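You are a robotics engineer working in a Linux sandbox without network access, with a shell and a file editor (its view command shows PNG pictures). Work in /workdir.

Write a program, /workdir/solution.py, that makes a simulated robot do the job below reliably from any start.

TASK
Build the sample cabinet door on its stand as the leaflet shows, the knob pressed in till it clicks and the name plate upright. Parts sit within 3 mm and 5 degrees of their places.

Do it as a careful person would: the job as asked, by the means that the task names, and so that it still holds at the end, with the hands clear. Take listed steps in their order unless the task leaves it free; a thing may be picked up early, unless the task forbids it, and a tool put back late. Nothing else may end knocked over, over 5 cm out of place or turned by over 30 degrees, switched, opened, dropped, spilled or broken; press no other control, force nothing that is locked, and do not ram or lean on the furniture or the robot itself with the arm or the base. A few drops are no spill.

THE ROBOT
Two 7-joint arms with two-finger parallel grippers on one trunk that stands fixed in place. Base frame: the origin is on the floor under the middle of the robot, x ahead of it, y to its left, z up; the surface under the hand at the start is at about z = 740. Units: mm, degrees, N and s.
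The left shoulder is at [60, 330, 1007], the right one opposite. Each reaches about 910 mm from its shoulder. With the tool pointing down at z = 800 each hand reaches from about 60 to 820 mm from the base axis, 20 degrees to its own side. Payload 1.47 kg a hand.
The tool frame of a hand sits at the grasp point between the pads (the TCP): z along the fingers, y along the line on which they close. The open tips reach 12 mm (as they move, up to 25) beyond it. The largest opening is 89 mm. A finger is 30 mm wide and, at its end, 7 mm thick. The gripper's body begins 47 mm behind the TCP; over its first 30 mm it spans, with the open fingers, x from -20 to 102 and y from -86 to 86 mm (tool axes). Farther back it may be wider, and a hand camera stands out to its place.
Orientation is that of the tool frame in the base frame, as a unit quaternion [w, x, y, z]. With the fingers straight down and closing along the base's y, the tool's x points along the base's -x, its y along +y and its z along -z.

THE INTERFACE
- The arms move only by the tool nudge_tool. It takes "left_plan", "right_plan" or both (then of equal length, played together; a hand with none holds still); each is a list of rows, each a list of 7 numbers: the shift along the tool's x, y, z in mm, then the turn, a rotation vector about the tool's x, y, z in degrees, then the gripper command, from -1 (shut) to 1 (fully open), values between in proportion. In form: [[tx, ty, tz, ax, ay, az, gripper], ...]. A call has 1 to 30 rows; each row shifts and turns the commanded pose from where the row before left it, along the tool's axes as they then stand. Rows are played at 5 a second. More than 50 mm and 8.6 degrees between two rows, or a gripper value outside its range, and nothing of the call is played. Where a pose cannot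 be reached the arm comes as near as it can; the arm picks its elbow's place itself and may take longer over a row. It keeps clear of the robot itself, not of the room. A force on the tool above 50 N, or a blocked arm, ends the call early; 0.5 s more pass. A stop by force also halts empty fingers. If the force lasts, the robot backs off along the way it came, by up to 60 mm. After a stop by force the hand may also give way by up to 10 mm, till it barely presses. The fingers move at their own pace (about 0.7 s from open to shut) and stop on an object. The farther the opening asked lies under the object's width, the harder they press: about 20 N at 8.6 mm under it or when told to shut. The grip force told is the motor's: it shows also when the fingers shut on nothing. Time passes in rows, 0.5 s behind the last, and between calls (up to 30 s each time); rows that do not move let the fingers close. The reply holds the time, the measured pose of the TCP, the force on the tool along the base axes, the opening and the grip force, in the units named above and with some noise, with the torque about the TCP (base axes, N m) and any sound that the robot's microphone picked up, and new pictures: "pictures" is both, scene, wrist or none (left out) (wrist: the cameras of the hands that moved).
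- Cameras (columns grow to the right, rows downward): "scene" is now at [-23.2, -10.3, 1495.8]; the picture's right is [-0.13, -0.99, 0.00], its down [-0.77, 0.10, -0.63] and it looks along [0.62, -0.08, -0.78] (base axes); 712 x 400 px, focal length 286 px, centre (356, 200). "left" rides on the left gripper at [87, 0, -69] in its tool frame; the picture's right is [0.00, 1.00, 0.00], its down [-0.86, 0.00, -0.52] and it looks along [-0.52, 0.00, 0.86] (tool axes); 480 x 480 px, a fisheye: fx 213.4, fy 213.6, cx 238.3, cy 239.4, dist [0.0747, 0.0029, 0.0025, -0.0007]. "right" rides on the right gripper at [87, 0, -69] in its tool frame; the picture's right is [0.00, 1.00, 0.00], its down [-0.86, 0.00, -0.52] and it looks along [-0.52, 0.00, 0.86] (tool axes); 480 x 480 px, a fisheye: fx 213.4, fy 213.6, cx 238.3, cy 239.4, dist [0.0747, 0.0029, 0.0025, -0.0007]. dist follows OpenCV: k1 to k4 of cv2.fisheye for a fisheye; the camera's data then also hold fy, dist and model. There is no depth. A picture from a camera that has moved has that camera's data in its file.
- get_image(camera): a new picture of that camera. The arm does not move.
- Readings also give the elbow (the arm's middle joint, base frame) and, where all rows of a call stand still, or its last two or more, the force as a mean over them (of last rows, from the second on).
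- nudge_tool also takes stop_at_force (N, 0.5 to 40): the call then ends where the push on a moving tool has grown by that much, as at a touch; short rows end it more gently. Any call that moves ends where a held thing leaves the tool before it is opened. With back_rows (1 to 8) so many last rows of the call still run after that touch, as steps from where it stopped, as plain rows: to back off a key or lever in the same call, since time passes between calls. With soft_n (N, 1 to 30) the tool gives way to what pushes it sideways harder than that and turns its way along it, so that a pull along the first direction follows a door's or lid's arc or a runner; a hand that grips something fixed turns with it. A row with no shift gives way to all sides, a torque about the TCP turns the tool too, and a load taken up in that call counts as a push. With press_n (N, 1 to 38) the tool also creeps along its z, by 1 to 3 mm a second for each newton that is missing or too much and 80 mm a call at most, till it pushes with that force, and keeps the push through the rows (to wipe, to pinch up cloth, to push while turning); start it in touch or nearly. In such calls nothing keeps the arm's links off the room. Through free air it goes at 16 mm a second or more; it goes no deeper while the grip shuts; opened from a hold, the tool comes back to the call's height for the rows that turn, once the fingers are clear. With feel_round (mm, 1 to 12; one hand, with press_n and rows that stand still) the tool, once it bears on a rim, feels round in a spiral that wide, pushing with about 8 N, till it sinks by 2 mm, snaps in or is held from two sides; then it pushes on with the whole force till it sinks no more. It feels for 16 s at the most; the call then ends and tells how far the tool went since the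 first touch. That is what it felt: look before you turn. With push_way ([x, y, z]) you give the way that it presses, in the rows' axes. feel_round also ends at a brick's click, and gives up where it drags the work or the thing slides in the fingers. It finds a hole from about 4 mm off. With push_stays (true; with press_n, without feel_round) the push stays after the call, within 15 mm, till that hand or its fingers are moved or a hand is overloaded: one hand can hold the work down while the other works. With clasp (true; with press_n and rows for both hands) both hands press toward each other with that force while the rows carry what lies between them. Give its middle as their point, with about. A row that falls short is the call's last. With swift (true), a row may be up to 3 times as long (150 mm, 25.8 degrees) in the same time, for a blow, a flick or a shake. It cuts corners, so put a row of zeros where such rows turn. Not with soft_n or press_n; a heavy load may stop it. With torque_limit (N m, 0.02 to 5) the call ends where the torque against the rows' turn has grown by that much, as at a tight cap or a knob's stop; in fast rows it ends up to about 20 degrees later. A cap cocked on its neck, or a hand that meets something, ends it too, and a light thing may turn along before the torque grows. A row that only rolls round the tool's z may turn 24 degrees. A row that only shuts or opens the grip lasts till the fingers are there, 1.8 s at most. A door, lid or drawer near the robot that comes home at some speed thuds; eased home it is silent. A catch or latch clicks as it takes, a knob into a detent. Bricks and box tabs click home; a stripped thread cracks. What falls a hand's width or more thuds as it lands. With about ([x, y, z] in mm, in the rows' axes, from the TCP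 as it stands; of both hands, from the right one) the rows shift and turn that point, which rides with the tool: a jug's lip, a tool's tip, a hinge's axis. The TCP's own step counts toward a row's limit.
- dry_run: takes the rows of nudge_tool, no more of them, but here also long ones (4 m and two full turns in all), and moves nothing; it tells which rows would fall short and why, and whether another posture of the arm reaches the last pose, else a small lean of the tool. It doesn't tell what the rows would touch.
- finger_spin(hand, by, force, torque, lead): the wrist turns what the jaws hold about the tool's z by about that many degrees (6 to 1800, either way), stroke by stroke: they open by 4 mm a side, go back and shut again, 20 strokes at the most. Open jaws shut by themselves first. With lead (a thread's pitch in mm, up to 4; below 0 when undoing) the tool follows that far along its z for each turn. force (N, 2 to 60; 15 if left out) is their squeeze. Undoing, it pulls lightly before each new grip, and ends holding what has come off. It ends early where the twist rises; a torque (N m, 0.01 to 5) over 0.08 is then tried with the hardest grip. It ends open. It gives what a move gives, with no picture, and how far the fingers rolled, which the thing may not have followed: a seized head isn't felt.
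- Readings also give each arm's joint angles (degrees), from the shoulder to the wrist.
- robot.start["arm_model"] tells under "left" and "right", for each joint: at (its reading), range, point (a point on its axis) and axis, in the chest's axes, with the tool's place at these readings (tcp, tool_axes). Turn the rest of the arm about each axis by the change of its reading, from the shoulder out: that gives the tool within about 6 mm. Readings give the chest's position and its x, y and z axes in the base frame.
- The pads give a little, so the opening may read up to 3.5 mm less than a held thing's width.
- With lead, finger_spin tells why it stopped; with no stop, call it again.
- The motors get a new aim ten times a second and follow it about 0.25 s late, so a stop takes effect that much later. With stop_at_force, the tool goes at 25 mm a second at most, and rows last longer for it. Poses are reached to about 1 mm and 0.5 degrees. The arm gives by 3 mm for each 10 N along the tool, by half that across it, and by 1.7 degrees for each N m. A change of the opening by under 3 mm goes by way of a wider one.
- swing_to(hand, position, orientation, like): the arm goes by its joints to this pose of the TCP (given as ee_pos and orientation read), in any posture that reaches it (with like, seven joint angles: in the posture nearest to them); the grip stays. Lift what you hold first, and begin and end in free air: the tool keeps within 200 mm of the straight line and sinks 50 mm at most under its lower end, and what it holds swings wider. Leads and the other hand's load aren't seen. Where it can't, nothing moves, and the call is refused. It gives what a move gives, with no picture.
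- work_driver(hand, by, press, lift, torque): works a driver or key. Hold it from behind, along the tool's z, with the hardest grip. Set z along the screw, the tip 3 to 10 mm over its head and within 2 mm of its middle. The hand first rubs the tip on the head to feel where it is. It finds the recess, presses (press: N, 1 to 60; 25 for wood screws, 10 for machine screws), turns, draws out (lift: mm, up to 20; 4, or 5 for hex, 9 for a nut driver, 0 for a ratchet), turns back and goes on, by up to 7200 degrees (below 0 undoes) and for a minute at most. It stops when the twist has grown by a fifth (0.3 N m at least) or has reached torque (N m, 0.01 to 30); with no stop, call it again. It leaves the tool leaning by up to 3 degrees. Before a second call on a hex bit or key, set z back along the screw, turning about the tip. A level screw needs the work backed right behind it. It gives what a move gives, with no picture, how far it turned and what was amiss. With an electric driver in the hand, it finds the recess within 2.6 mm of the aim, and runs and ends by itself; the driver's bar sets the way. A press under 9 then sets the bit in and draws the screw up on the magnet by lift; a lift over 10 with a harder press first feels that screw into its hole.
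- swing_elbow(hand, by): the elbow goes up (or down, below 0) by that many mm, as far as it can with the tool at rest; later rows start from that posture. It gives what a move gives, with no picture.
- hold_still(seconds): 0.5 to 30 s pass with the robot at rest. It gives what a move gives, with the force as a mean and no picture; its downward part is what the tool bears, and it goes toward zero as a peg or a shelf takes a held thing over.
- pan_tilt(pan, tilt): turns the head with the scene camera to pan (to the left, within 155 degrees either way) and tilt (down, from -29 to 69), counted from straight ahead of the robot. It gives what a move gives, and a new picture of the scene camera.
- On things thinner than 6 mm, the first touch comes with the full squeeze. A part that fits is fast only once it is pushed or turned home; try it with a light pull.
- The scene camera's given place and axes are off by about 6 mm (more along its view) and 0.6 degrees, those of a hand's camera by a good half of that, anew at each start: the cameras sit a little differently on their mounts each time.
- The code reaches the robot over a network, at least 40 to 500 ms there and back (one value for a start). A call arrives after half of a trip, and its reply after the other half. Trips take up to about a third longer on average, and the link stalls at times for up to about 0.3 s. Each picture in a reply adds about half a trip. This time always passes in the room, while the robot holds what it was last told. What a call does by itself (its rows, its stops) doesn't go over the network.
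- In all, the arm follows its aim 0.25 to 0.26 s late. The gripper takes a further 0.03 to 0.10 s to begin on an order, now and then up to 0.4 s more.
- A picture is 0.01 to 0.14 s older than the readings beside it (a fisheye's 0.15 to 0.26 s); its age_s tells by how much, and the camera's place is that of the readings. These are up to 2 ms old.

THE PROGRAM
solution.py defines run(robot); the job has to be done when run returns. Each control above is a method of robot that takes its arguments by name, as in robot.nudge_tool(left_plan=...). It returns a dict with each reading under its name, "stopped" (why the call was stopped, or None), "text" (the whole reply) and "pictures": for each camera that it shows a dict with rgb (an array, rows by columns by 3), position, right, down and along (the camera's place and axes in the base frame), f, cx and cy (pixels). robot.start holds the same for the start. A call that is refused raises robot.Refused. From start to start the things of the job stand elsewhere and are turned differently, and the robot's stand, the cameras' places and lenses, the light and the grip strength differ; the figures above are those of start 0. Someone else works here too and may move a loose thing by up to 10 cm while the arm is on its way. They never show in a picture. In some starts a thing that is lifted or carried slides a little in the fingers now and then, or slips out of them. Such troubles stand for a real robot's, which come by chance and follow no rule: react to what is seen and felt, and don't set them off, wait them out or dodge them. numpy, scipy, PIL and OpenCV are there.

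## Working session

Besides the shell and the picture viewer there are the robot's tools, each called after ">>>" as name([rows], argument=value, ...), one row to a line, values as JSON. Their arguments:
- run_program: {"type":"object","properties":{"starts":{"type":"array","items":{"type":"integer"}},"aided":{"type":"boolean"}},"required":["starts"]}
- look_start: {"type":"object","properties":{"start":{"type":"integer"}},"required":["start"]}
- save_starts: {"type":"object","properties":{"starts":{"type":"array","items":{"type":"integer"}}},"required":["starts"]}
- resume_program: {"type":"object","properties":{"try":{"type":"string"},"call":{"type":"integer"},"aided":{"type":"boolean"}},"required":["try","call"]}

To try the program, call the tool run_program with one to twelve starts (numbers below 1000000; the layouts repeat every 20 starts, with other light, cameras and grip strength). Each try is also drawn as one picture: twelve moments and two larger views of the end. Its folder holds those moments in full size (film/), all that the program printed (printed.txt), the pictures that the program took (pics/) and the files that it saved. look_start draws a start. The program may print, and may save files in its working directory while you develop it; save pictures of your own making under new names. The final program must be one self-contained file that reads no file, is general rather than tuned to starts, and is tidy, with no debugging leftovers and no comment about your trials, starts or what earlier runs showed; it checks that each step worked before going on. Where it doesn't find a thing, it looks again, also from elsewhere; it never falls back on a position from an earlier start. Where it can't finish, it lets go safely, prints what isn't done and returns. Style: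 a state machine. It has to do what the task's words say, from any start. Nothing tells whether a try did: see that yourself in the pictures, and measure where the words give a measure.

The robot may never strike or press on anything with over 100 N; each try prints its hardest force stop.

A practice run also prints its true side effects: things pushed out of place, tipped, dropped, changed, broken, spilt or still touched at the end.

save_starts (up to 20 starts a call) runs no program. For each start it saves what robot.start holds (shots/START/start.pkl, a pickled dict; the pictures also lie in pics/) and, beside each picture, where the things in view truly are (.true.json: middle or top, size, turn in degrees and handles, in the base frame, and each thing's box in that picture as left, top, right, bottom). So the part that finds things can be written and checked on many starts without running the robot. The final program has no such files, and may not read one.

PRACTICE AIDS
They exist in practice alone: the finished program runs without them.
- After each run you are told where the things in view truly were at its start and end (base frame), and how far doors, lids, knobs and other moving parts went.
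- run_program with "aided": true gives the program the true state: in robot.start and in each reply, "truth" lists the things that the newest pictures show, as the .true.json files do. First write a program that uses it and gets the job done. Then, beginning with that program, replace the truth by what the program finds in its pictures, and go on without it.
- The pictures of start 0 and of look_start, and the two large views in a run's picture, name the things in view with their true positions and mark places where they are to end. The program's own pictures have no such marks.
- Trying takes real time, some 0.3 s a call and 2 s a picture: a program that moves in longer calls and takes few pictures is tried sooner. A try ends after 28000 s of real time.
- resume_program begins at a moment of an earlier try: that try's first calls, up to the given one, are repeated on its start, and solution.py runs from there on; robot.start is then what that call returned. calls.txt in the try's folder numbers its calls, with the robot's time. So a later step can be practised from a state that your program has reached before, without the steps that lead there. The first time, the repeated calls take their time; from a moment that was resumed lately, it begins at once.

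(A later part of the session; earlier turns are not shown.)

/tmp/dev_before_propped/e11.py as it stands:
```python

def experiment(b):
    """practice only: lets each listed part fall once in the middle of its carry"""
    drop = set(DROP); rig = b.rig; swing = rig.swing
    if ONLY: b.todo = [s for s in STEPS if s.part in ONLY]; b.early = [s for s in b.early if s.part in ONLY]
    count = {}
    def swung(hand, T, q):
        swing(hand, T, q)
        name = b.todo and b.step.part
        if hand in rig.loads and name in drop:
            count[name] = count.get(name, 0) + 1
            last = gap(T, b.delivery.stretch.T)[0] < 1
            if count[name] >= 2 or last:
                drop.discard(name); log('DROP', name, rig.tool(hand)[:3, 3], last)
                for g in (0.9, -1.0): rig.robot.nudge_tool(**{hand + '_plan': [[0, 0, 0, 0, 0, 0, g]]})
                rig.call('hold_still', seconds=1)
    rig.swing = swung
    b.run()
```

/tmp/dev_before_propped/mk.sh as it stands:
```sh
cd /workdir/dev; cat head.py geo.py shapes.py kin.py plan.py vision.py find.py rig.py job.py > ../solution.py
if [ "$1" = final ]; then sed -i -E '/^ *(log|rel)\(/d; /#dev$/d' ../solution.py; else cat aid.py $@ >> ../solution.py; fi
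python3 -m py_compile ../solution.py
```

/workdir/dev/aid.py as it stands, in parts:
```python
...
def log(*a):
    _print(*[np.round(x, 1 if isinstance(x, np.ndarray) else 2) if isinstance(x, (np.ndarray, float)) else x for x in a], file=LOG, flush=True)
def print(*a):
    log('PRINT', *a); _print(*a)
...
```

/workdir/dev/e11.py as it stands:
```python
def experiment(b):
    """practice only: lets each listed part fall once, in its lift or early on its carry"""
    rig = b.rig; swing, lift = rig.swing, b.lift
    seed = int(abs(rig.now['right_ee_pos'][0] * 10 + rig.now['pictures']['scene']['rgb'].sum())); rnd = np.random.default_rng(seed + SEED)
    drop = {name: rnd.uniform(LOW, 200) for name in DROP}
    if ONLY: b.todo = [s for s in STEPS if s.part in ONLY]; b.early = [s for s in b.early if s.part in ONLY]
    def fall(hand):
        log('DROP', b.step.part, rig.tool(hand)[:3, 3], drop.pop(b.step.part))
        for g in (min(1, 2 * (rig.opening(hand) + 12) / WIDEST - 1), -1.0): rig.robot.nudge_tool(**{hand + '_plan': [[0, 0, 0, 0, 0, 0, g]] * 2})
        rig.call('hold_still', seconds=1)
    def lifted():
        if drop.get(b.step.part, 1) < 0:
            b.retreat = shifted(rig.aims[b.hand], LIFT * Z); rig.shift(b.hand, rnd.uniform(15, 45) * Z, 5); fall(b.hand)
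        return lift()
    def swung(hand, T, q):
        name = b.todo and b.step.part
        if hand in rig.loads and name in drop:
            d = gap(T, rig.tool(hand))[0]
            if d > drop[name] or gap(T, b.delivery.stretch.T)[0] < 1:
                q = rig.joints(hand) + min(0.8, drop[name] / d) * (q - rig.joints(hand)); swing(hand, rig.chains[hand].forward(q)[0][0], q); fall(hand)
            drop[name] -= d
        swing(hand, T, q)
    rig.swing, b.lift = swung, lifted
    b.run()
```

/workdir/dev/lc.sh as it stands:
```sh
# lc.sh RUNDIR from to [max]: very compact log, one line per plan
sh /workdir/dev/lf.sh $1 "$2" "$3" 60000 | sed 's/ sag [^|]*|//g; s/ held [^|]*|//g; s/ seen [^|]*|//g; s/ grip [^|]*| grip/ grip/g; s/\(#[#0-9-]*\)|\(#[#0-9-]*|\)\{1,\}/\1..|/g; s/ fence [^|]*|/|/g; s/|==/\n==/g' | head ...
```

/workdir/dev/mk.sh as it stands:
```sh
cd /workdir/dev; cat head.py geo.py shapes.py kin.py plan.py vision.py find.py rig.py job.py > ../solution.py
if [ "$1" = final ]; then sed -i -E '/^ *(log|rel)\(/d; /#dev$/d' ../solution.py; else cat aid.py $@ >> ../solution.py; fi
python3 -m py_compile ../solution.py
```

>>> run_program(starts=[131,132,133,134,135,136,137,139,140,141,144,146])

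```text
start 131: the program ran to its end; ended at 825 s after 503 calls; force stops 0; side effects: none; picture: runs/045_start131/film.png
truly, at the start (base frame, mm): sample stand middle [538.0, -181.0, 756.0], turned -91.0 degrees; plain stile middle [653.0, -2.0, 854.0], turned -89.0 degrees; drilled stile middle [599.0, 63.0, 854.0], turned -89.0 degrees; door rail middle [419.0, -10.0, 759.0], turned 3.0 degrees; door rail middle [418.0, -116.0, 759.0], turned -89.0 degrees; door panel middle [566.0, -411.0, 814.0], turned -90.0 degrees; crown moulding middle [328.0, -193.0, 751.0], turned -87.0 degrees; name plate middle [491.0, -410.0, 773.0], turned -90.0 degrees; square knob middle [467.0, 134.0, 750.0], turned 37.0 degrees; panel holder middle [531.0, -410.0, 754.0], turned -90.0 degrees; amber strip middle [471.0, 202.0, 746.0], turned -83.0 degrees; slate strip middle [526.0, 187.0, 746.0], turned -87.0 degrees; wick cup middle [566.0, -536.0, 769.0], turned -90.0 degrees; stile holder middle [595.0, 30.0, 755.0], turned -89.0 degrees; pearl strip middle [626.0, 187.0, 746.0], turned -88.0 degrees; black strip middle [541.0, 327.0, 746.0], turned -88.0 degrees
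truly, at the end (base frame, mm): sample stand middle [538.0, -181.0, 756.0], turned -91.0 degrees; plain stile middle [549.0, -105.0, 856.0], turned -90.0 degrees; drilled stile middle [547.0, -257.0, 856.0], turned -91.0 degrees; door rail middle [548.0, -181.0, 791.0], turned 89.0 degrees; door rail middle [548.0, -180.0, 943.0], turned -91.0 degrees; door panel middle [548.0, -181.0, 867.0], turned -91.0 degrees; crown moulding middle [548.0, -181.0, 964.0], turned -91.0 degrees; name plate middle [495.0, -181.0, 775.0], turned -91.0 degrees; square knob middle [530.0, -262.0, 917.0], turned 89.0 degrees
The door is built.

start 132: the program ran to its end; ended at 1321 s after 715 calls; force stops 0; side effects: none; picture: runs/045_start132/film.png
truly, at the start (base frame, mm): sample stand middle [517.0, -122.0, 756.0], turned 97.0 degrees; plain stile middle [586.0, 60.0, 854.0], turned -89.0 degrees; drilled stile middle [532.0, 125.0, 854.0], turned -89.0 degrees; door rail middle [349.0, -259.0, 759.0], turned -55.0 degrees; door rail middle [368.0, -73.0, 759.0], turned -83.0 degrees; door panel middle [579.0, -359.0, 814.0], turned -98.0 degrees; crown moulding middle [251.0, -55.0, 751.0], turned 94.0 degrees; name plate middle [505.0, -349.0, 773.0], turned -98.0 degrees; square knob middle [687.0, 132.0, 758.0], turned -77.0 degrees; slate strip middle [476.0, 237.0, 746.0], turned -87.0 degrees; stile holder middle [528.0, 92.0, 755.0], turned -89.0 degrees; amber strip middle [526.0, 237.0, 746.0], turned -94.0 degrees; pearl strip middle [576.0, 237.0, 746.0], turned -88.0 degrees; black strip middle [491.0, 377.0, 746.0], turned -88.0 degrees
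truly, at the end (base frame, mm): sample stand middle [517.0, -122.0, 756.0], turned 97.0 degrees; plain stile middle [516.0, -199.0, 856.0], turned 98.0 degrees; drilled stile middle [497.0, -48.0, 856.0], turned 97.0 degrees; door rail middle [507.0, -123.0, 791.0], turned 97.0 degrees; door rail middle [506.0, -124.0, 943.0], turned -83.0 degrees; door panel middle [507.0, -124.0, 867.0], turned -83.0 degrees; crown moulding middle [507.0, -123.0, 964.0], turned 98.0 degrees; name plate middle [559.0, -116.0, 775.0], turned 97.0 degrees; square knob middle [513.0, -40.0, 917.0], turned 96.0 degrees; wick cup middle [516.0, -486.0, 769.0], turned -90.0 degrees; black strip middle [491.0, 377.0, 746.0], turned -88.0 degrees
lower rail: the right hand lost its load
lower rail: the part is not where it was
The door is built.

start 133: the program ran to its end; ended at 729 s after 515 calls; force stops 0; side effects: none; picture: runs/045_start133/film.png
truly, at the start (base frame, mm): sample stand middle [473.0, -120.0, 756.0], turned -89.0 degrees; plain stile middle [535.0, 75.0, 854.0], turned -80.0 degrees; drilled stile middle [471.0, 130.0, 854.0], turned -80.0 degrees; door rail middle [303.0, -219.0, 759.0], turned 87.0 degrees; door rail middle [360.0, -103.0, 759.0], turned -82.0 degrees; door panel middle [453.0, -340.0, 814.0], turned -90.0 degrees; crown moulding middle [237.0, -157.0, 751.0], turned -96.0 degrees; name plate middle [378.0, -340.0, 773.0], turned -90.0 degrees; square knob middle [611.0, -155.0, 758.0], turned -146.0 degrees; panel holder middle [418.0, -340.0, 754.0], turned -90.0 degrees; wick cup middle [516.0, -486.0, 769.0], turned -90.0 degrees; basil pot middle [621.0, -486.0, 791.0], turned -90.0 degrees; stile holder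 middle [472.0, 97.0, 755.0], turned -80.0 degrees; wick cup middle [516.0, -568.0, 769.0], turned -90.0 degrees; chives pot middle [621.0, -568.0, 793.0], turned -10.0 degrees; slate strip middle [476.0, 237.0, 746.0], turned -87.0 degrees
truly, at the end (base frame, mm): sample stand middle [473.0, -120.0, 756.0], turned -89.0 degrees; plain stile middle [481.0, -44.0, 856.0], turned -89.0 degrees; drilled stile middle [485.0, -196.0, 856.0], turned -89.0 degrees; door rail middle [483.0, -120.0, 791.0], turned 91.0 degrees; door rail middle [483.0, -120.0, 943.0], turned -88.0 degrees; door panel middle [483.0, -121.0, 867.0], turned -89.0 degrees; crown moulding middle [483.0, -121.0, 964.0], turned -89.0 degrees; name plate middle [431.0, -121.0, 775.0], turned -89.0 degrees; square knob middle [468.0, -202.0, 917.0], turned -89.0 degrees; panel holder middle [418.0, -340.0, 754.0], turned -90.0 degrees; wick cup middle [516.0, -486.0, 769.0], turned -90.0 degrees; black strip middle [491.0, 377.0, 746.0], turned -88.0 degrees
The door is built.

start 134: the program ran to its end; ended at 765 s after 445 calls; force stops 0; side effects: none; picture: runs/045_start134/film.png
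truly, at the start (base frame, mm): sample stand middle [566.0, -27.0, 756.0], turned -82.0 degrees; plain stile middle [659.0, 175.0, 854.0], turned -81.0 degrees; drilled stile middle [596.0, 232.0, 854.0], turned -81.0 degrees; door rail middle [361.0, -59.0, 759.0], turned -100.0 degrees; door rail middle [417.0, 16.0, 759.0], turned -89.0 degrees; door panel middle [629.0, -263.0, 814.0], turned -94.0 degrees; crown moulding middle [283.0, -109.0, 751.0], turned -89.0 degrees; name plate middle [554.0, -258.0, 773.0], turned -94.0 degrees; square knob middle [485.0, 180.0, 750.0], turned -169.0 degrees; slate strip middle [526.0, 337.0, 746.0], turned -87.0 degrees; amber strip middle [576.0, 337.0, 746.0], turned -94.0 degrees; pearl strip middle [626.0, 337.0, 746.0], turned -88.0 degrees; stile holder middle [597.0, 199.0, 755.0], turned -81.0 degrees; black strip middle [541.0, 477.0, 746.0], turned -88.0 degrees; copper strip middle [601.0, 477.0, 746.0], turned -89.0 degrees; panel holder middle [594.0, -261.0, 754.0], turned -94.0 degrees
truly, at the end (base frame, mm): sample stand middle [566.0, -27.0, 756.0], turned -82.0 degrees; plain stile middle [565.0, 50.0, 856.0], turned -82.0 degrees; drilled stile middle [586.0, -101.0, 856.0], turned -82.0 degrees; door rail middle [576.0, -26.0, 791.0], turned -82.0 degrees; door rail middle [576.0, -25.0, 943.0], turned -82.0 degrees; door panel middle [576.0, -25.0, 867.0], turned -82.0 degrees; crown moulding middle [576.0, -26.0, 964.0], turned 98.0 degrees; name plate middle [524.0, -33.0, 775.0], turned -82.0 degrees; square knob middle [570.0, -108.0, 917.0], turned 95.0 degrees
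The door is built.

start 135: the program ran to its end; ended at 756 s after 467 calls; force stops 0; side effects: none; picture: runs/045_start135/film.png
truly, at the start (base frame, mm): sample stand middle [616.0, -82.0, 756.0], turned 175.0 degrees; plain stile middle [698.0, 70.0, 854.0], turned -95.0 degrees; drilled stile middle [651.0, 140.0, 854.0], turned -95.0 degrees; door rail middle [416.0, -127.0, 759.0], turned -92.0 degrees; door rail middle [459.0, -61.0, 759.0], turned -86.0 degrees; door panel middle [593.0, -340.0, 814.0], turned -116.0 degrees; crown moulding middle [347.0, -184.0, 751.0], turned -82.0 degrees; name plate middle [526.0, -307.0, 773.0], turned -116.0 degrees; square knob middle [395.0, 55.0, 758.0], turned 125.0 degrees; slate strip middle [576.0, 237.0, 746.0], turned -87.0 degrees; stile holder middle [643.0, 108.0, 755.0], turned -95.0 degrees; panel holder middle [562.0, -325.0, 754.0], turned -116.0 degrees; amber strip middle [626.0, 237.0, 746.0], turned -94.0 degrees; pearl strip middle [676.0, 237.0, 746.0], turned -88.0 degrees; black strip middle [591.0, 377.0, 746.0], turned -88.0 degrees; square stone tile middle [741.0, 237.0, 746.0], turned -96.0 degrees
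truly, at the end (base frame, mm): sample stand middle [616.0, -82.0, 756.0], turned 175.0 degrees; plain stile middle [691.0, -99.0, 856.0], turned 175.0 degrees; drilled stile middle [539.0, -86.0, 856.0], turned 174.0 degrees; door rail middle [615.0, -92.0, 791.0], turned 175.0 degrees; door rail middle [616.0, -92.0, 943.0], turned -5.0 degrees; door panel middle [615.0, -92.0, 867.0], turned 175.0 degrees; crown moulding middle [615.0, -92.0, 964.0], turned -5.0 degrees; name plate middle [620.0, -40.0, 775.0], turned 175.0 degrees; square knob middle [536.0, -68.0, 917.0], turned -6.0 degrees
panel: the part is not seen in its seat
The door is built.

start 136: the program ran to its end; ended at 791 s after 513 calls; force stops 0; side effects: none; picture: runs/045_start136/film.png
truly, at the start (base frame, mm): sample stand middle [552.0, -166.0, 756.0], turned -92.0 degrees; plain stile middle [623.0, 22.0, 854.0], turned -83.0 degrees; drilled stile middle [563.0, 81.0, 854.0], turned -83.0 degrees; door rail middle [377.0, -410.0, 759.0], turned 120.0 degrees; door rail middle [449.0, -112.0, 759.0], turned -82.0 degrees; door panel middle [606.0, -405.0, 814.0], turned -100.0 degrees; crown moulding middle [344.0, -51.0, 751.0], turned -103.0 degrees; name plate middle [532.0, -393.0, 773.0], turned -100.0 degrees; square knob middle [665.0, -154.0, 758.0], turned -108.0 degrees; stile holder middle [562.0, 48.0, 755.0], turned -83.0 degrees; slate strip middle [526.0, 187.0, 746.0], turned -87.0 degrees; amber strip middle [576.0, 187.0, 746.0], turned -94.0 degrees; pearl strip middle [626.0, 187.0, 746.0], turned -88.0 degrees; square stone tile middle [691.0, 187.0, 746.0], turned -96.0 degrees; black strip middle [541.0, 327.0, 746.0], turned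 -88.0 degrees; copper strip middle [601.0, 327.0, 746.0], turned -89.0 degrees
truly, at the end (base frame, mm): sample stand middle [552.0, -166.0, 756.0], turned -92.0 degrees; plain stile middle [564.0, -90.0, 856.0], turned -92.0 degrees; drilled stile middle [559.0, -242.0, 856.0], turned -92.0 degrees; door rail middle [562.0, -166.0, 791.0], turned 88.0 degrees; door rail middle [562.0, -166.0, 943.0], turned -92.0 degrees; door panel middle [562.0, -166.0, 867.0], turned -92.0 degrees; crown moulding middle [562.0, -166.0, 964.0], turned -92.0 degrees; name plate middle [510.0, -164.0, 775.0], turned -92.0 degrees; square knob middle [542.0, -247.0, 917.0], turned -92.0 degrees
The door is built.

start 137: the program ran to its end; ended at 655 s after 463 calls; force stops 0; side effects: none; picture: runs/045_start137/film.png
truly, at the start (base frame, mm): sample stand middle [554.0, -172.0, 756.0], turned -93.0 degrees; plain stile middle [632.0, 9.0, 854.0], turned -100.0 degrees; drilled stile middle [591.0, 83.0, 854.0], turned -100.0 degrees; door rail middle [405.0, -363.0, 759.0], turned -6.0 degrees; door rail middle [411.0, -106.0, 759.0], turned -67.0 degrees; door panel middle [608.0, -386.0, 814.0], turned -91.0 degrees; crown moulding middle [313.0, -63.0, 751.0], turned -101.0 degrees; name plate middle [533.0, -386.0, 773.0], turned -91.0 degrees; square knob middle [420.0, 78.0, 758.0], turned -47.0 degrees; panel holder middle [573.0, -386.0, 754.0], turned -91.0 degrees; slate strip middle [526.0, 187.0, 746.0], turned -87.0 degrees; stile holder middle [581.0, 51.0, 755.0], turned -100.0 degrees; amber strip middle [576.0, 187.0, 746.0], turned -94.0 degrees; wick cup middle [566.0, -536.0, 769.0], turned -90.0 degrees; pearl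 strip middle [626.0, 187.0, 746.0], turned -88.0 degrees; leaflet middle [771.0, -280.0, 873.0], turned -85.0 degrees
truly, at the end (base frame, mm): sample stand middle [554.0, -172.0, 756.0], turned -93.0 degrees; plain stile middle [567.0, -96.0, 856.0], turned -92.0 degrees; drilled stile middle [561.0, -248.0, 856.0], turned -93.0 degrees; door rail middle [564.0, -172.0, 791.0], turned 88.0 degrees; door rail middle [564.0, -172.0, 943.0], turned -92.0 degrees; door panel middle [564.0, -172.0, 867.0], turned -92.0 degrees; crown moulding middle [564.0, -172.0, 965.0], turned -93.0 degrees; name plate middle [512.0, -169.0, 775.0], turned -93.0 degrees; square knob middle [543.0, -252.0, 917.0], turned 87.0 degrees
crown: the part is not seen in its seat
The door is built.

start 139: the program ran to its end; ended at 669 s after 500 calls; force stops 0; side effects: none; picture: runs/045_start139/film.png
truly, at the start (base frame, mm): sample stand middle [515.0, -89.0, 756.0], turned 95.0 degrees; plain stile middle [459.0, 104.0, 854.0], turned -82.0 degrees; drilled stile middle [398.0, 163.0, 854.0], turned -82.0 degrees; door rail middle [399.0, -329.0, 759.0], turned 122.0 degrees; door rail middle [371.0, -43.0, 759.0], turned -85.0 degrees; door panel middle [593.0, -315.0, 814.0], turned -95.0 degrees; crown moulding middle [268.0, -150.0, 751.0], turned -97.0 degrees; name plate middle [518.0, -308.0, 773.0], turned -95.0 degrees; square knob middle [459.0, 238.0, 750.0], turned 147.0 degrees; stile holder middle [397.0, 129.0, 755.0], turned -82.0 degrees; slate strip middle [477.0, 288.0, 746.0], turned -86.0 degrees; amber strip middle [526.0, 287.0, 746.0], turned -94.0 degrees; pearl strip middle [576.0, 287.0, 746.0], turned -88.0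 degrees; panel holder middle [558.0, -312.0, 754.0], turned -95.0 degrees
truly, at the end (base frame, mm): sample stand middle [515.0, -89.0, 756.0], turned 95.0 degrees; plain stile middle [512.0, -166.0, 856.0], turned 95.0 degrees; drilled stile middle [498.0, -14.0, 856.0], turned 95.0 degrees; door rail middle [505.0, -90.0, 791.0], turned 95.0 degrees; door rail middle [505.0, -91.0, 943.0], turned -85.0 degrees; door panel middle [505.0, -91.0, 867.0], turned -85.0 degrees; crown moulding middle [505.0, -90.0, 964.0], turned -85.0 degrees; name plate middle [557.0, -86.0, 775.0], turned 96.0 degrees; square knob middle [515.0, -8.0, 917.0], turned -85.0 degrees; wick cup middle [516.0, -436.0, 769.0], turned -90.0 degrees; black strip middle [491.0, 427.0, 746.0], turned -88.0 degrees; wick cup middle [516.0, -518.0, 769.0], turned -90.0 degrees
The door is built.

start 140: the program ran to its end; ended at 1093 s after 673 calls; force stops 0; side effects: none; picture: runs/045_start140/film.png
truly, at the start (base frame, mm): sample stand middle [575.0, -127.0, 756.0], turned -87.0 degrees; plain stile middle [635.0, 47.0, 854.0], turned -94.0 degrees; drilled stile middle [587.0, 117.0, 854.0], turned -94.0 degrees; door rail middle [469.0, -364.0, 759.0], turned 89.0 degrees; door rail middle [444.0, -54.0, 759.0], turned -96.0 degrees; door panel middle [651.0, -362.0, 814.0], turned -88.0 degrees; crown moulding middle [371.0, -55.0, 751.0], turned 96.0 degrees; name plate middle [576.0, -365.0, 773.0], turned -88.0 degrees; square knob middle [698.0, 2.0, 758.0], turned 64.0 degrees; stile holder middle [579.0, 84.0, 755.0], turned -94.0 degrees; slate strip middle [576.0, 237.0, 746.0], turned -87.0 degrees; panel holder middle [616.0, -363.0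, 754.0], turned -88.0 degrees; amber strip middle [626.0, 237.0, 746.0], turned -94.0 degrees
truly, at the end (base frame, mm): sample stand middle [575.0, -127.0, 756.0], turned -87.0 degrees; plain stile middle [581.0, -50.0, 856.0], turned -87.0 degrees; drilled stile middle [588.0, -202.0, 856.0], turned -87.0 degrees; door rail middle [585.0, -126.0, 791.0], turned 93.0 degrees; door rail middle [585.0, -127.0, 943.0], turned -87.0 degrees; door panel middle [585.0, -125.0, 867.0], turned -87.0 degrees; crown moulding middle [585.0, -126.0, 964.0], turned 92.0 degrees; name plate middle [532.0, -128.0, 775.0], turned -88.0 degrees; square knob middle [571.0, -208.0, 917.0], turned -87.0 degrees
drilled stile: the right hand lost its load
upper rail: the right hand lost its load
The door is built.

start 141: the program ran to its end; ended at 748 s after 534 calls; force stops 0; side effects: none; picture: runs/045_start141/film.png
truly, at the start (base frame, mm): sample stand middle [348.0, 147.0, 756.0], turned -98.0 degrees; plain stile middle [595.0, 36.0, 854.0], turned -102.0 degrees; drilled stile middle [556.0, 111.0, 854.0], turned -102.0 degrees; door rail middle [300.0, -314.0, 759.0], turned 0.0 degrees; door rail middle [390.0, -75.0, 759.0], turned -92.0 degrees; door panel middle [578.0, -307.0, 814.0], turned -108.0 degrees; crown moulding middle [295.0, -149.0, 751.0], turned -95.0 degrees; name plate middle [507.0, -284.0, 773.0], turned -108.0 degrees; square knob middle [512.0, -92.0, 758.0], turned 103.0 degrees; slate strip middle [476.0, 237.0, 746.0], turned -87.0 degrees; amber strip middle [526.0, 237.0, 746.0], turned -94.0 degrees; pearl strip middle [576.0, 237.0, 746.0], turned -88.0 degrees; stile holder middle [545.0, 80.0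, 755.0], turned -102.0 degrees; black strip middle [491.0, 377.0, 746.0], turned -88.0 degrees; copper strip middle [551.0, 377.0, 746.0], turned -89.0 degrees; square stone tile middle [641.0, 237.0, 746.0], turned -96.0 degrees
truly, at the end (base frame, mm): sample stand middle [348.0, 147.0, 756.0], turned -98.0 degrees; plain stile middle [367.0, 221.0, 856.0], turned -98.0 degrees; drilled stile middle [347.0, 70.0, 856.0], turned -98.0 degrees; door rail middle [358.0, 146.0, 791.0], turned -98.0 degrees; door rail middle [358.0, 146.0, 943.0], turned -97.0 degrees; door panel middle [358.0, 146.0, 867.0], turned -98.0 degrees; crown moulding middle [357.0, 145.0, 964.0], turned -98.0 degrees; name plate middle [306.0, 153.0, 775.0], turned -98.0 degrees; square knob middle [330.0, 67.0, 917.0], turned 80.0 degrees; wick cup middle [516.0, -486.0, 769.0], turned -90.0 degrees; black strip middle [491.0, 377.0, 746.0], turned -88.0 degrees
The door is built.

start 144: the program ran to its end; ended at 883 s after 477 calls; force stops 0; side effects: none; picture: runs/045_start144/film.png
truly, at the start (base frame, mm): sample stand middle [531.0, -161.0, 756.0], turned -91.0 degrees; plain stile middle [625.0, 30.0, 854.0], turned -85.0 degrees; drilled stile middle [567.0, 91.0, 854.0], turned -85.0 degrees; door rail middle [420.0, 72.0, 759.0], turned 99.0 degrees; door rail middle [409.0, -131.0, 759.0], turned -95.0 degrees; door panel middle [527.0, -399.0, 814.0], turned -92.0 degrees; crown moulding middle [336.0, -300.0, 751.0], turned -89.0 degrees; name plate middle [452.0, -396.0, 773.0], turned -92.0 degrees; square knob middle [428.0, -262.0, 758.0], turned -160.0 degrees; panel holder middle [492.0, -398.0, 754.0], turned -92.0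 degrees; stile holder middle [565.0, 58.0, 755.0], turned -85.0 degrees; wick cup middle [566.0, -536.0, 769.0], turned -90.0 degrees; slate strip middle [526.0, 187.0, 746.0], turned -87.0 degrees; amber strip middle [576.0, 187.0, 746.0], turned -94.0 degrees; wick cup middle [566.0, -618.0, 769.0], turned -90.0 degrees; basil pot middle [671.0, -536.0, 791.0], turned -90.0 degrees
truly, at the end (base frame, mm): sample stand middle [531.0, -161.0, 756.0], turned -91.0 degrees; plain stile middle [543.0, -85.0, 856.0], turned -91.0 degrees; drilled stile middle [540.0, -238.0, 856.0], turned -91.0 degrees; door rail middle [541.0, -162.0, 791.0], turned 89.0 degrees; door rail middle [542.0, -161.0, 943.0], turned -91.0 degrees; door panel middle [541.0, -161.0, 867.0], turned -91.0 degrees; crown moulding middle [542.0, -162.0, 964.0], turned -91.0 degrees; name plate middle [489.0, -161.0, 775.0], turned -91.0 degrees; square knob middle [523.0, -242.0, 917.0], turned 89.0 degrees; panel holder middle [492.0, -398.0, 754.0], turned -92.0 degrees
crown: the part has been moved
The door is built.

start 146: the program ran to its end; ended at 955 s after 634 calls; force stops 0; side effects: none; picture: runs/045_start146/film.png
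truly, at the start (base frame, mm): 
truly, at the end (base frame, mm): sample stand middle [531.0, -37.0, 756.0], turned -94.0 degrees; plain stile middle [546.0, 39.0, 856.0], turned -94.0 degrees; drilled stile middle [535.0, -113.0, 856.0], turned -94.0 degrees; door rail middle [541.0, -37.0, 791.0], turned 86.0 degrees; door rail middle [541.0, -38.0, 943.0], turned -94.0 degrees; door panel middle [541.0, -38.0, 867.0], turned -94.0 degrees; crown moulding middle [541.0, -37.0, 965.0], turned -94.0 degrees; name plate middle [489.0, -33.0, 775.0], turned -94.0 degrees; square knob middle [517.0, -117.0, 917.0], turned 91.0 degrees
plain stile: the left hand lost its load
plain stile: the right hand lost its load
The door is built.
```

```bash
cd /workdir/dev; export OMP_NUM_THREADS=1; mkdir -p old/v045; cp head.py geo.py shapes.py kin.py plan.py vision.py find.py rig.py job.py old/v045/; sh st.sh 045; grep -H REFUSED ../runs/045_*/log.txt | sed 's/\] \[[^]]*\] \[[^]]*\] \([012]\)/] \1/; s/  */ /g' | cut -c9-520; grep -h -B1 -A6 "not seen in its seat" ../runs/045_*/log.txt | cut -c1-120; sh lc.sh 045_start132 '== lower' '== panel' 2000; echo; python3 t32.py 44.121
```

```text
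045_start131: knob:0 plain:2 drilled:2 lower:1 panel:1 upper:1 crown:1 knob:1s name:1s
045_start132: knob:0 plain:2s drilled:1 lower:0! lower:0!s lower:1 panel:1s upper:1 crown:2 knob:0 knob:1s name:1s
045_start133: plain:4 drilled:7 lower:1 panel:1 upper:1 crown:1 knob:3 name:1
045_start134: plain:1s drilled:1 lower:1s panel:1 upper:1 crown:1ss knob:1s name:1s
045_start135: plain:1 drilled:1 lower:1 panel:1! upper:1 crown:1s knob:1 name:1
045_start136: knob:0s plain:1 drilled:1s lower:1 panel:1 upper:1 crown:1s knob:7 name:1
045_start137: plain:2 drilled:1 lower:1 panel:1 upper:1 crown:1! knob:1s name:1
045_start139: plain:1 drilled:3s lower:1 panel:1 upper:1 crown:5 knob:1 name:1s
045_start140: plain:3 drilled:0! drilled:1s lower:1 panel:1 upper:0! upper:1s crown:1 knob:3 name:1s
045_start141: plain:3 drilled:1 lower:1 panel:1 upper:1s crown:1 knob:9 name:1s
045_start144: plain:2 drilled:2 lower:1 panel:1 upper:1 crown:0! crown:1 knob:1 name:1
045_start146: plain:0! plain:0s! plain:1ss drilled:2 lower:1 panel:1 upper:1 crown:1ss knob:1 name:1ss
045_start133/log.txt: REFUSED [ 3. -36.1 33. 151. -67.3 4. 115.1] [ 13.8 -59.7 31.2 175. -90.5 -25.6 136.3] 2 <run_path>.Refusal: swing_to was refused: it found no way there; nothing moved
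045_start133/log.txt: REFUSED [ -57.2 -27. 45.4 135.1 -100.3 -18.4 -83. ] [ -22.4 -35.2 26.7 144. -54.2 9.5 -119. ] 2 <run_path>.Refusal: swing_to was refused: it found no way there; nothing moved
045_start135/log.txt: REFUSED [ 166.7 -62.8 -110.6 66.4 -22.1 51.6 127.2] [ 158.4 -58.9 -102.5 77.4 -46.2 58.2 49.8] 2 <run_path>.Refusal: swing_to was refused: it found no way there; nothing moved
   sits 2.58 0.68 0.44 60.0
PRINT panel: the part is not seen in its seat
     #51 right 464.0
     #52 right 469.5
   sits 1.61 0.46 0.78 120.0
== upper rail right 19 7.43 lean [15. 15.] 0.0 38 fence 2 t 469.5
     #53 right 478.4
  seen 0.38 0.21 0.88 98.98
--
   sits 4.83 0.29 0.94 121.74
PRINT crown: the part is not seen in its seat
     #70 right 516.4
     #71 right 520.2
   sits 2.29 0.33 0.74 242.54
== knob right 26 10.82 lean [30. 60.] 0.0 10 fence 2 t 520.2
     #72 right 530.0
  seen 1.2 0.15 0.75 42.84
== lower rail right 19 7.99 lean [0.3 0.3] 107.5 190|#37..| grip 18.8 27.2|#39-#40| !swing|PRINT lower rail: the right hand lost its load|#41-#46|  leaning ((0.69), (141.85)) ((0.70), (146.86))| marks [-1.9 -0.8 -0.8 -1.9]|survey|#47-#50| marks [-0.8 -2.6 -2.6 -0.8]
== lower rail right 38 19.35 lean [0.3 45.7] 0 0|#51..| grip 38.0 27.1|#53-#54..| unseen 0.25 98.16|PRINT lower rail: the part is not where it was|#59-#60..| marks [2.8 -3.6 -3.6 2.8]
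== lower rail right 38 19.21 lean [0.3 45.7] 0 0|#65..| grip 37.9 28.1|#67-#68..| grip 19.2 28.4|#73-#74..| door [-0.3 0.2] -0.11 0.73 118.08|#77-#78| door [0.2 -0.3] 0.1 0.73 135.07| p on [1.3 0.5 124.4] [0.5, 0.1, -0.5]| ! nudge_tool 808.5 {'heard': 'thud'}|#79| sits 1.06 0.06 0.9 117.17|


44.121 75 roll [-0.  -0.   0.3] [ 0.3 -0.3  0.3] 0.81
```

```bash
cd /workdir/dev; sed 's/    drop = {name: rnd.uniform(LOW, 200) for name in DROP}/    drop = {name: rnd.uniform(LOW, 200) for name, p in DROP.items() if rnd.random() < p}/' e11.py > e15.py; echo "DROP = {'plain stile': .12, 'drilled stile': .15, 'lower rail': .3, 'panel': .12, 'upper rail': .5, 'crown': .4, 'knob': .4, 'name plate': .7}; ONLY = (); SEED = 0; LOW = -20" > x6.py; sh mk.sh e15.py x6.py; python3 - <<'E'
import glob,re
# where real slip-outs happened: calls before the loss
for f in sorted(glob.glob('/workdir/runs/04[035]_*/log.txt')):
    L=open(f).read().split('\n')
    for k,l in enumerate(L):
        if 'lost its load' in l: print(f[14:26],l[6:20],'|',L[k-1][:170])
E
```

```text
040_start112 knob: the righ |    ! swing_to 725.4 {'stopped': 'stopped (right hand): the held thing left the tool; the commanded pose is now the measured one', 'heard': 'thud, thud', 'stopped (right h
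043_start121 upper rail: th |    ! swing_to 463.6 {'stopped': 'stopped (left hand): the held thing left the tool; the commanded pose is now the measured one', 'heard': 'thud', 'stopped (left hand)': '
043_start128 lower rail: th |   grip 19.2 28.1
043_start128 name plate: th |    ! swing_to 806.9 {'stopped': 'stopped (right hand): the held thing left the tool; the commanded pose is now the measured one', 'heard': 'thud', 'stopped (right hand)':
043_start129 knob: the righ |    ! swing_to 212.3 {'stopped': 'stopped (right hand): the held thing left the tool; the commanded pose is now the measured one', 'stopped (right hand)': 'the held thing 
043_start129 knob: the righ |    ! swing_to 1145.0 {'stopped': 'stopped (right hand): the held thing left the tool; the commanded pose is now the measured one', 'heard': 'thud', 'stopped (right hand)'
045_start132 lower rail: th |    ! swing_to 437.6 {'stopped': 'stopped (right hand): the held thing left the tool; the commanded pose is now the measured one', 'heard': 'thud', 'stopped (right hand)':
045_start140 drilled stile: |    ! swing_to 254.4 {'stopped': 'stopped (right hand): the held thing left the tool; the commanded pose is now the measured one', 'stopped (right hand)': 'the held thing 
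045_start140 upper rail: th |    ! swing_to 670.3 {'stopped': 'stopped (right hand): the held thing left the tool; the commanded pose is now the measured one', 'heard': 'thud', 'stopped (right hand)':
045_start146 plain stile: t |    ! swing_to 155.2 {'stopped': 'stopped (left hand): the held thing left the tool; the commanded pose is now the measured one', 'stopped (left hand)': 'the held thing le
045_start146 plain stile: t |    ! swing_to 305.9 {'stopped': 'stopped (right hand): the held thing left the tool; the commanded pose is now the measured one', 'heard': 'thud', 'stopped (right hand)':
```

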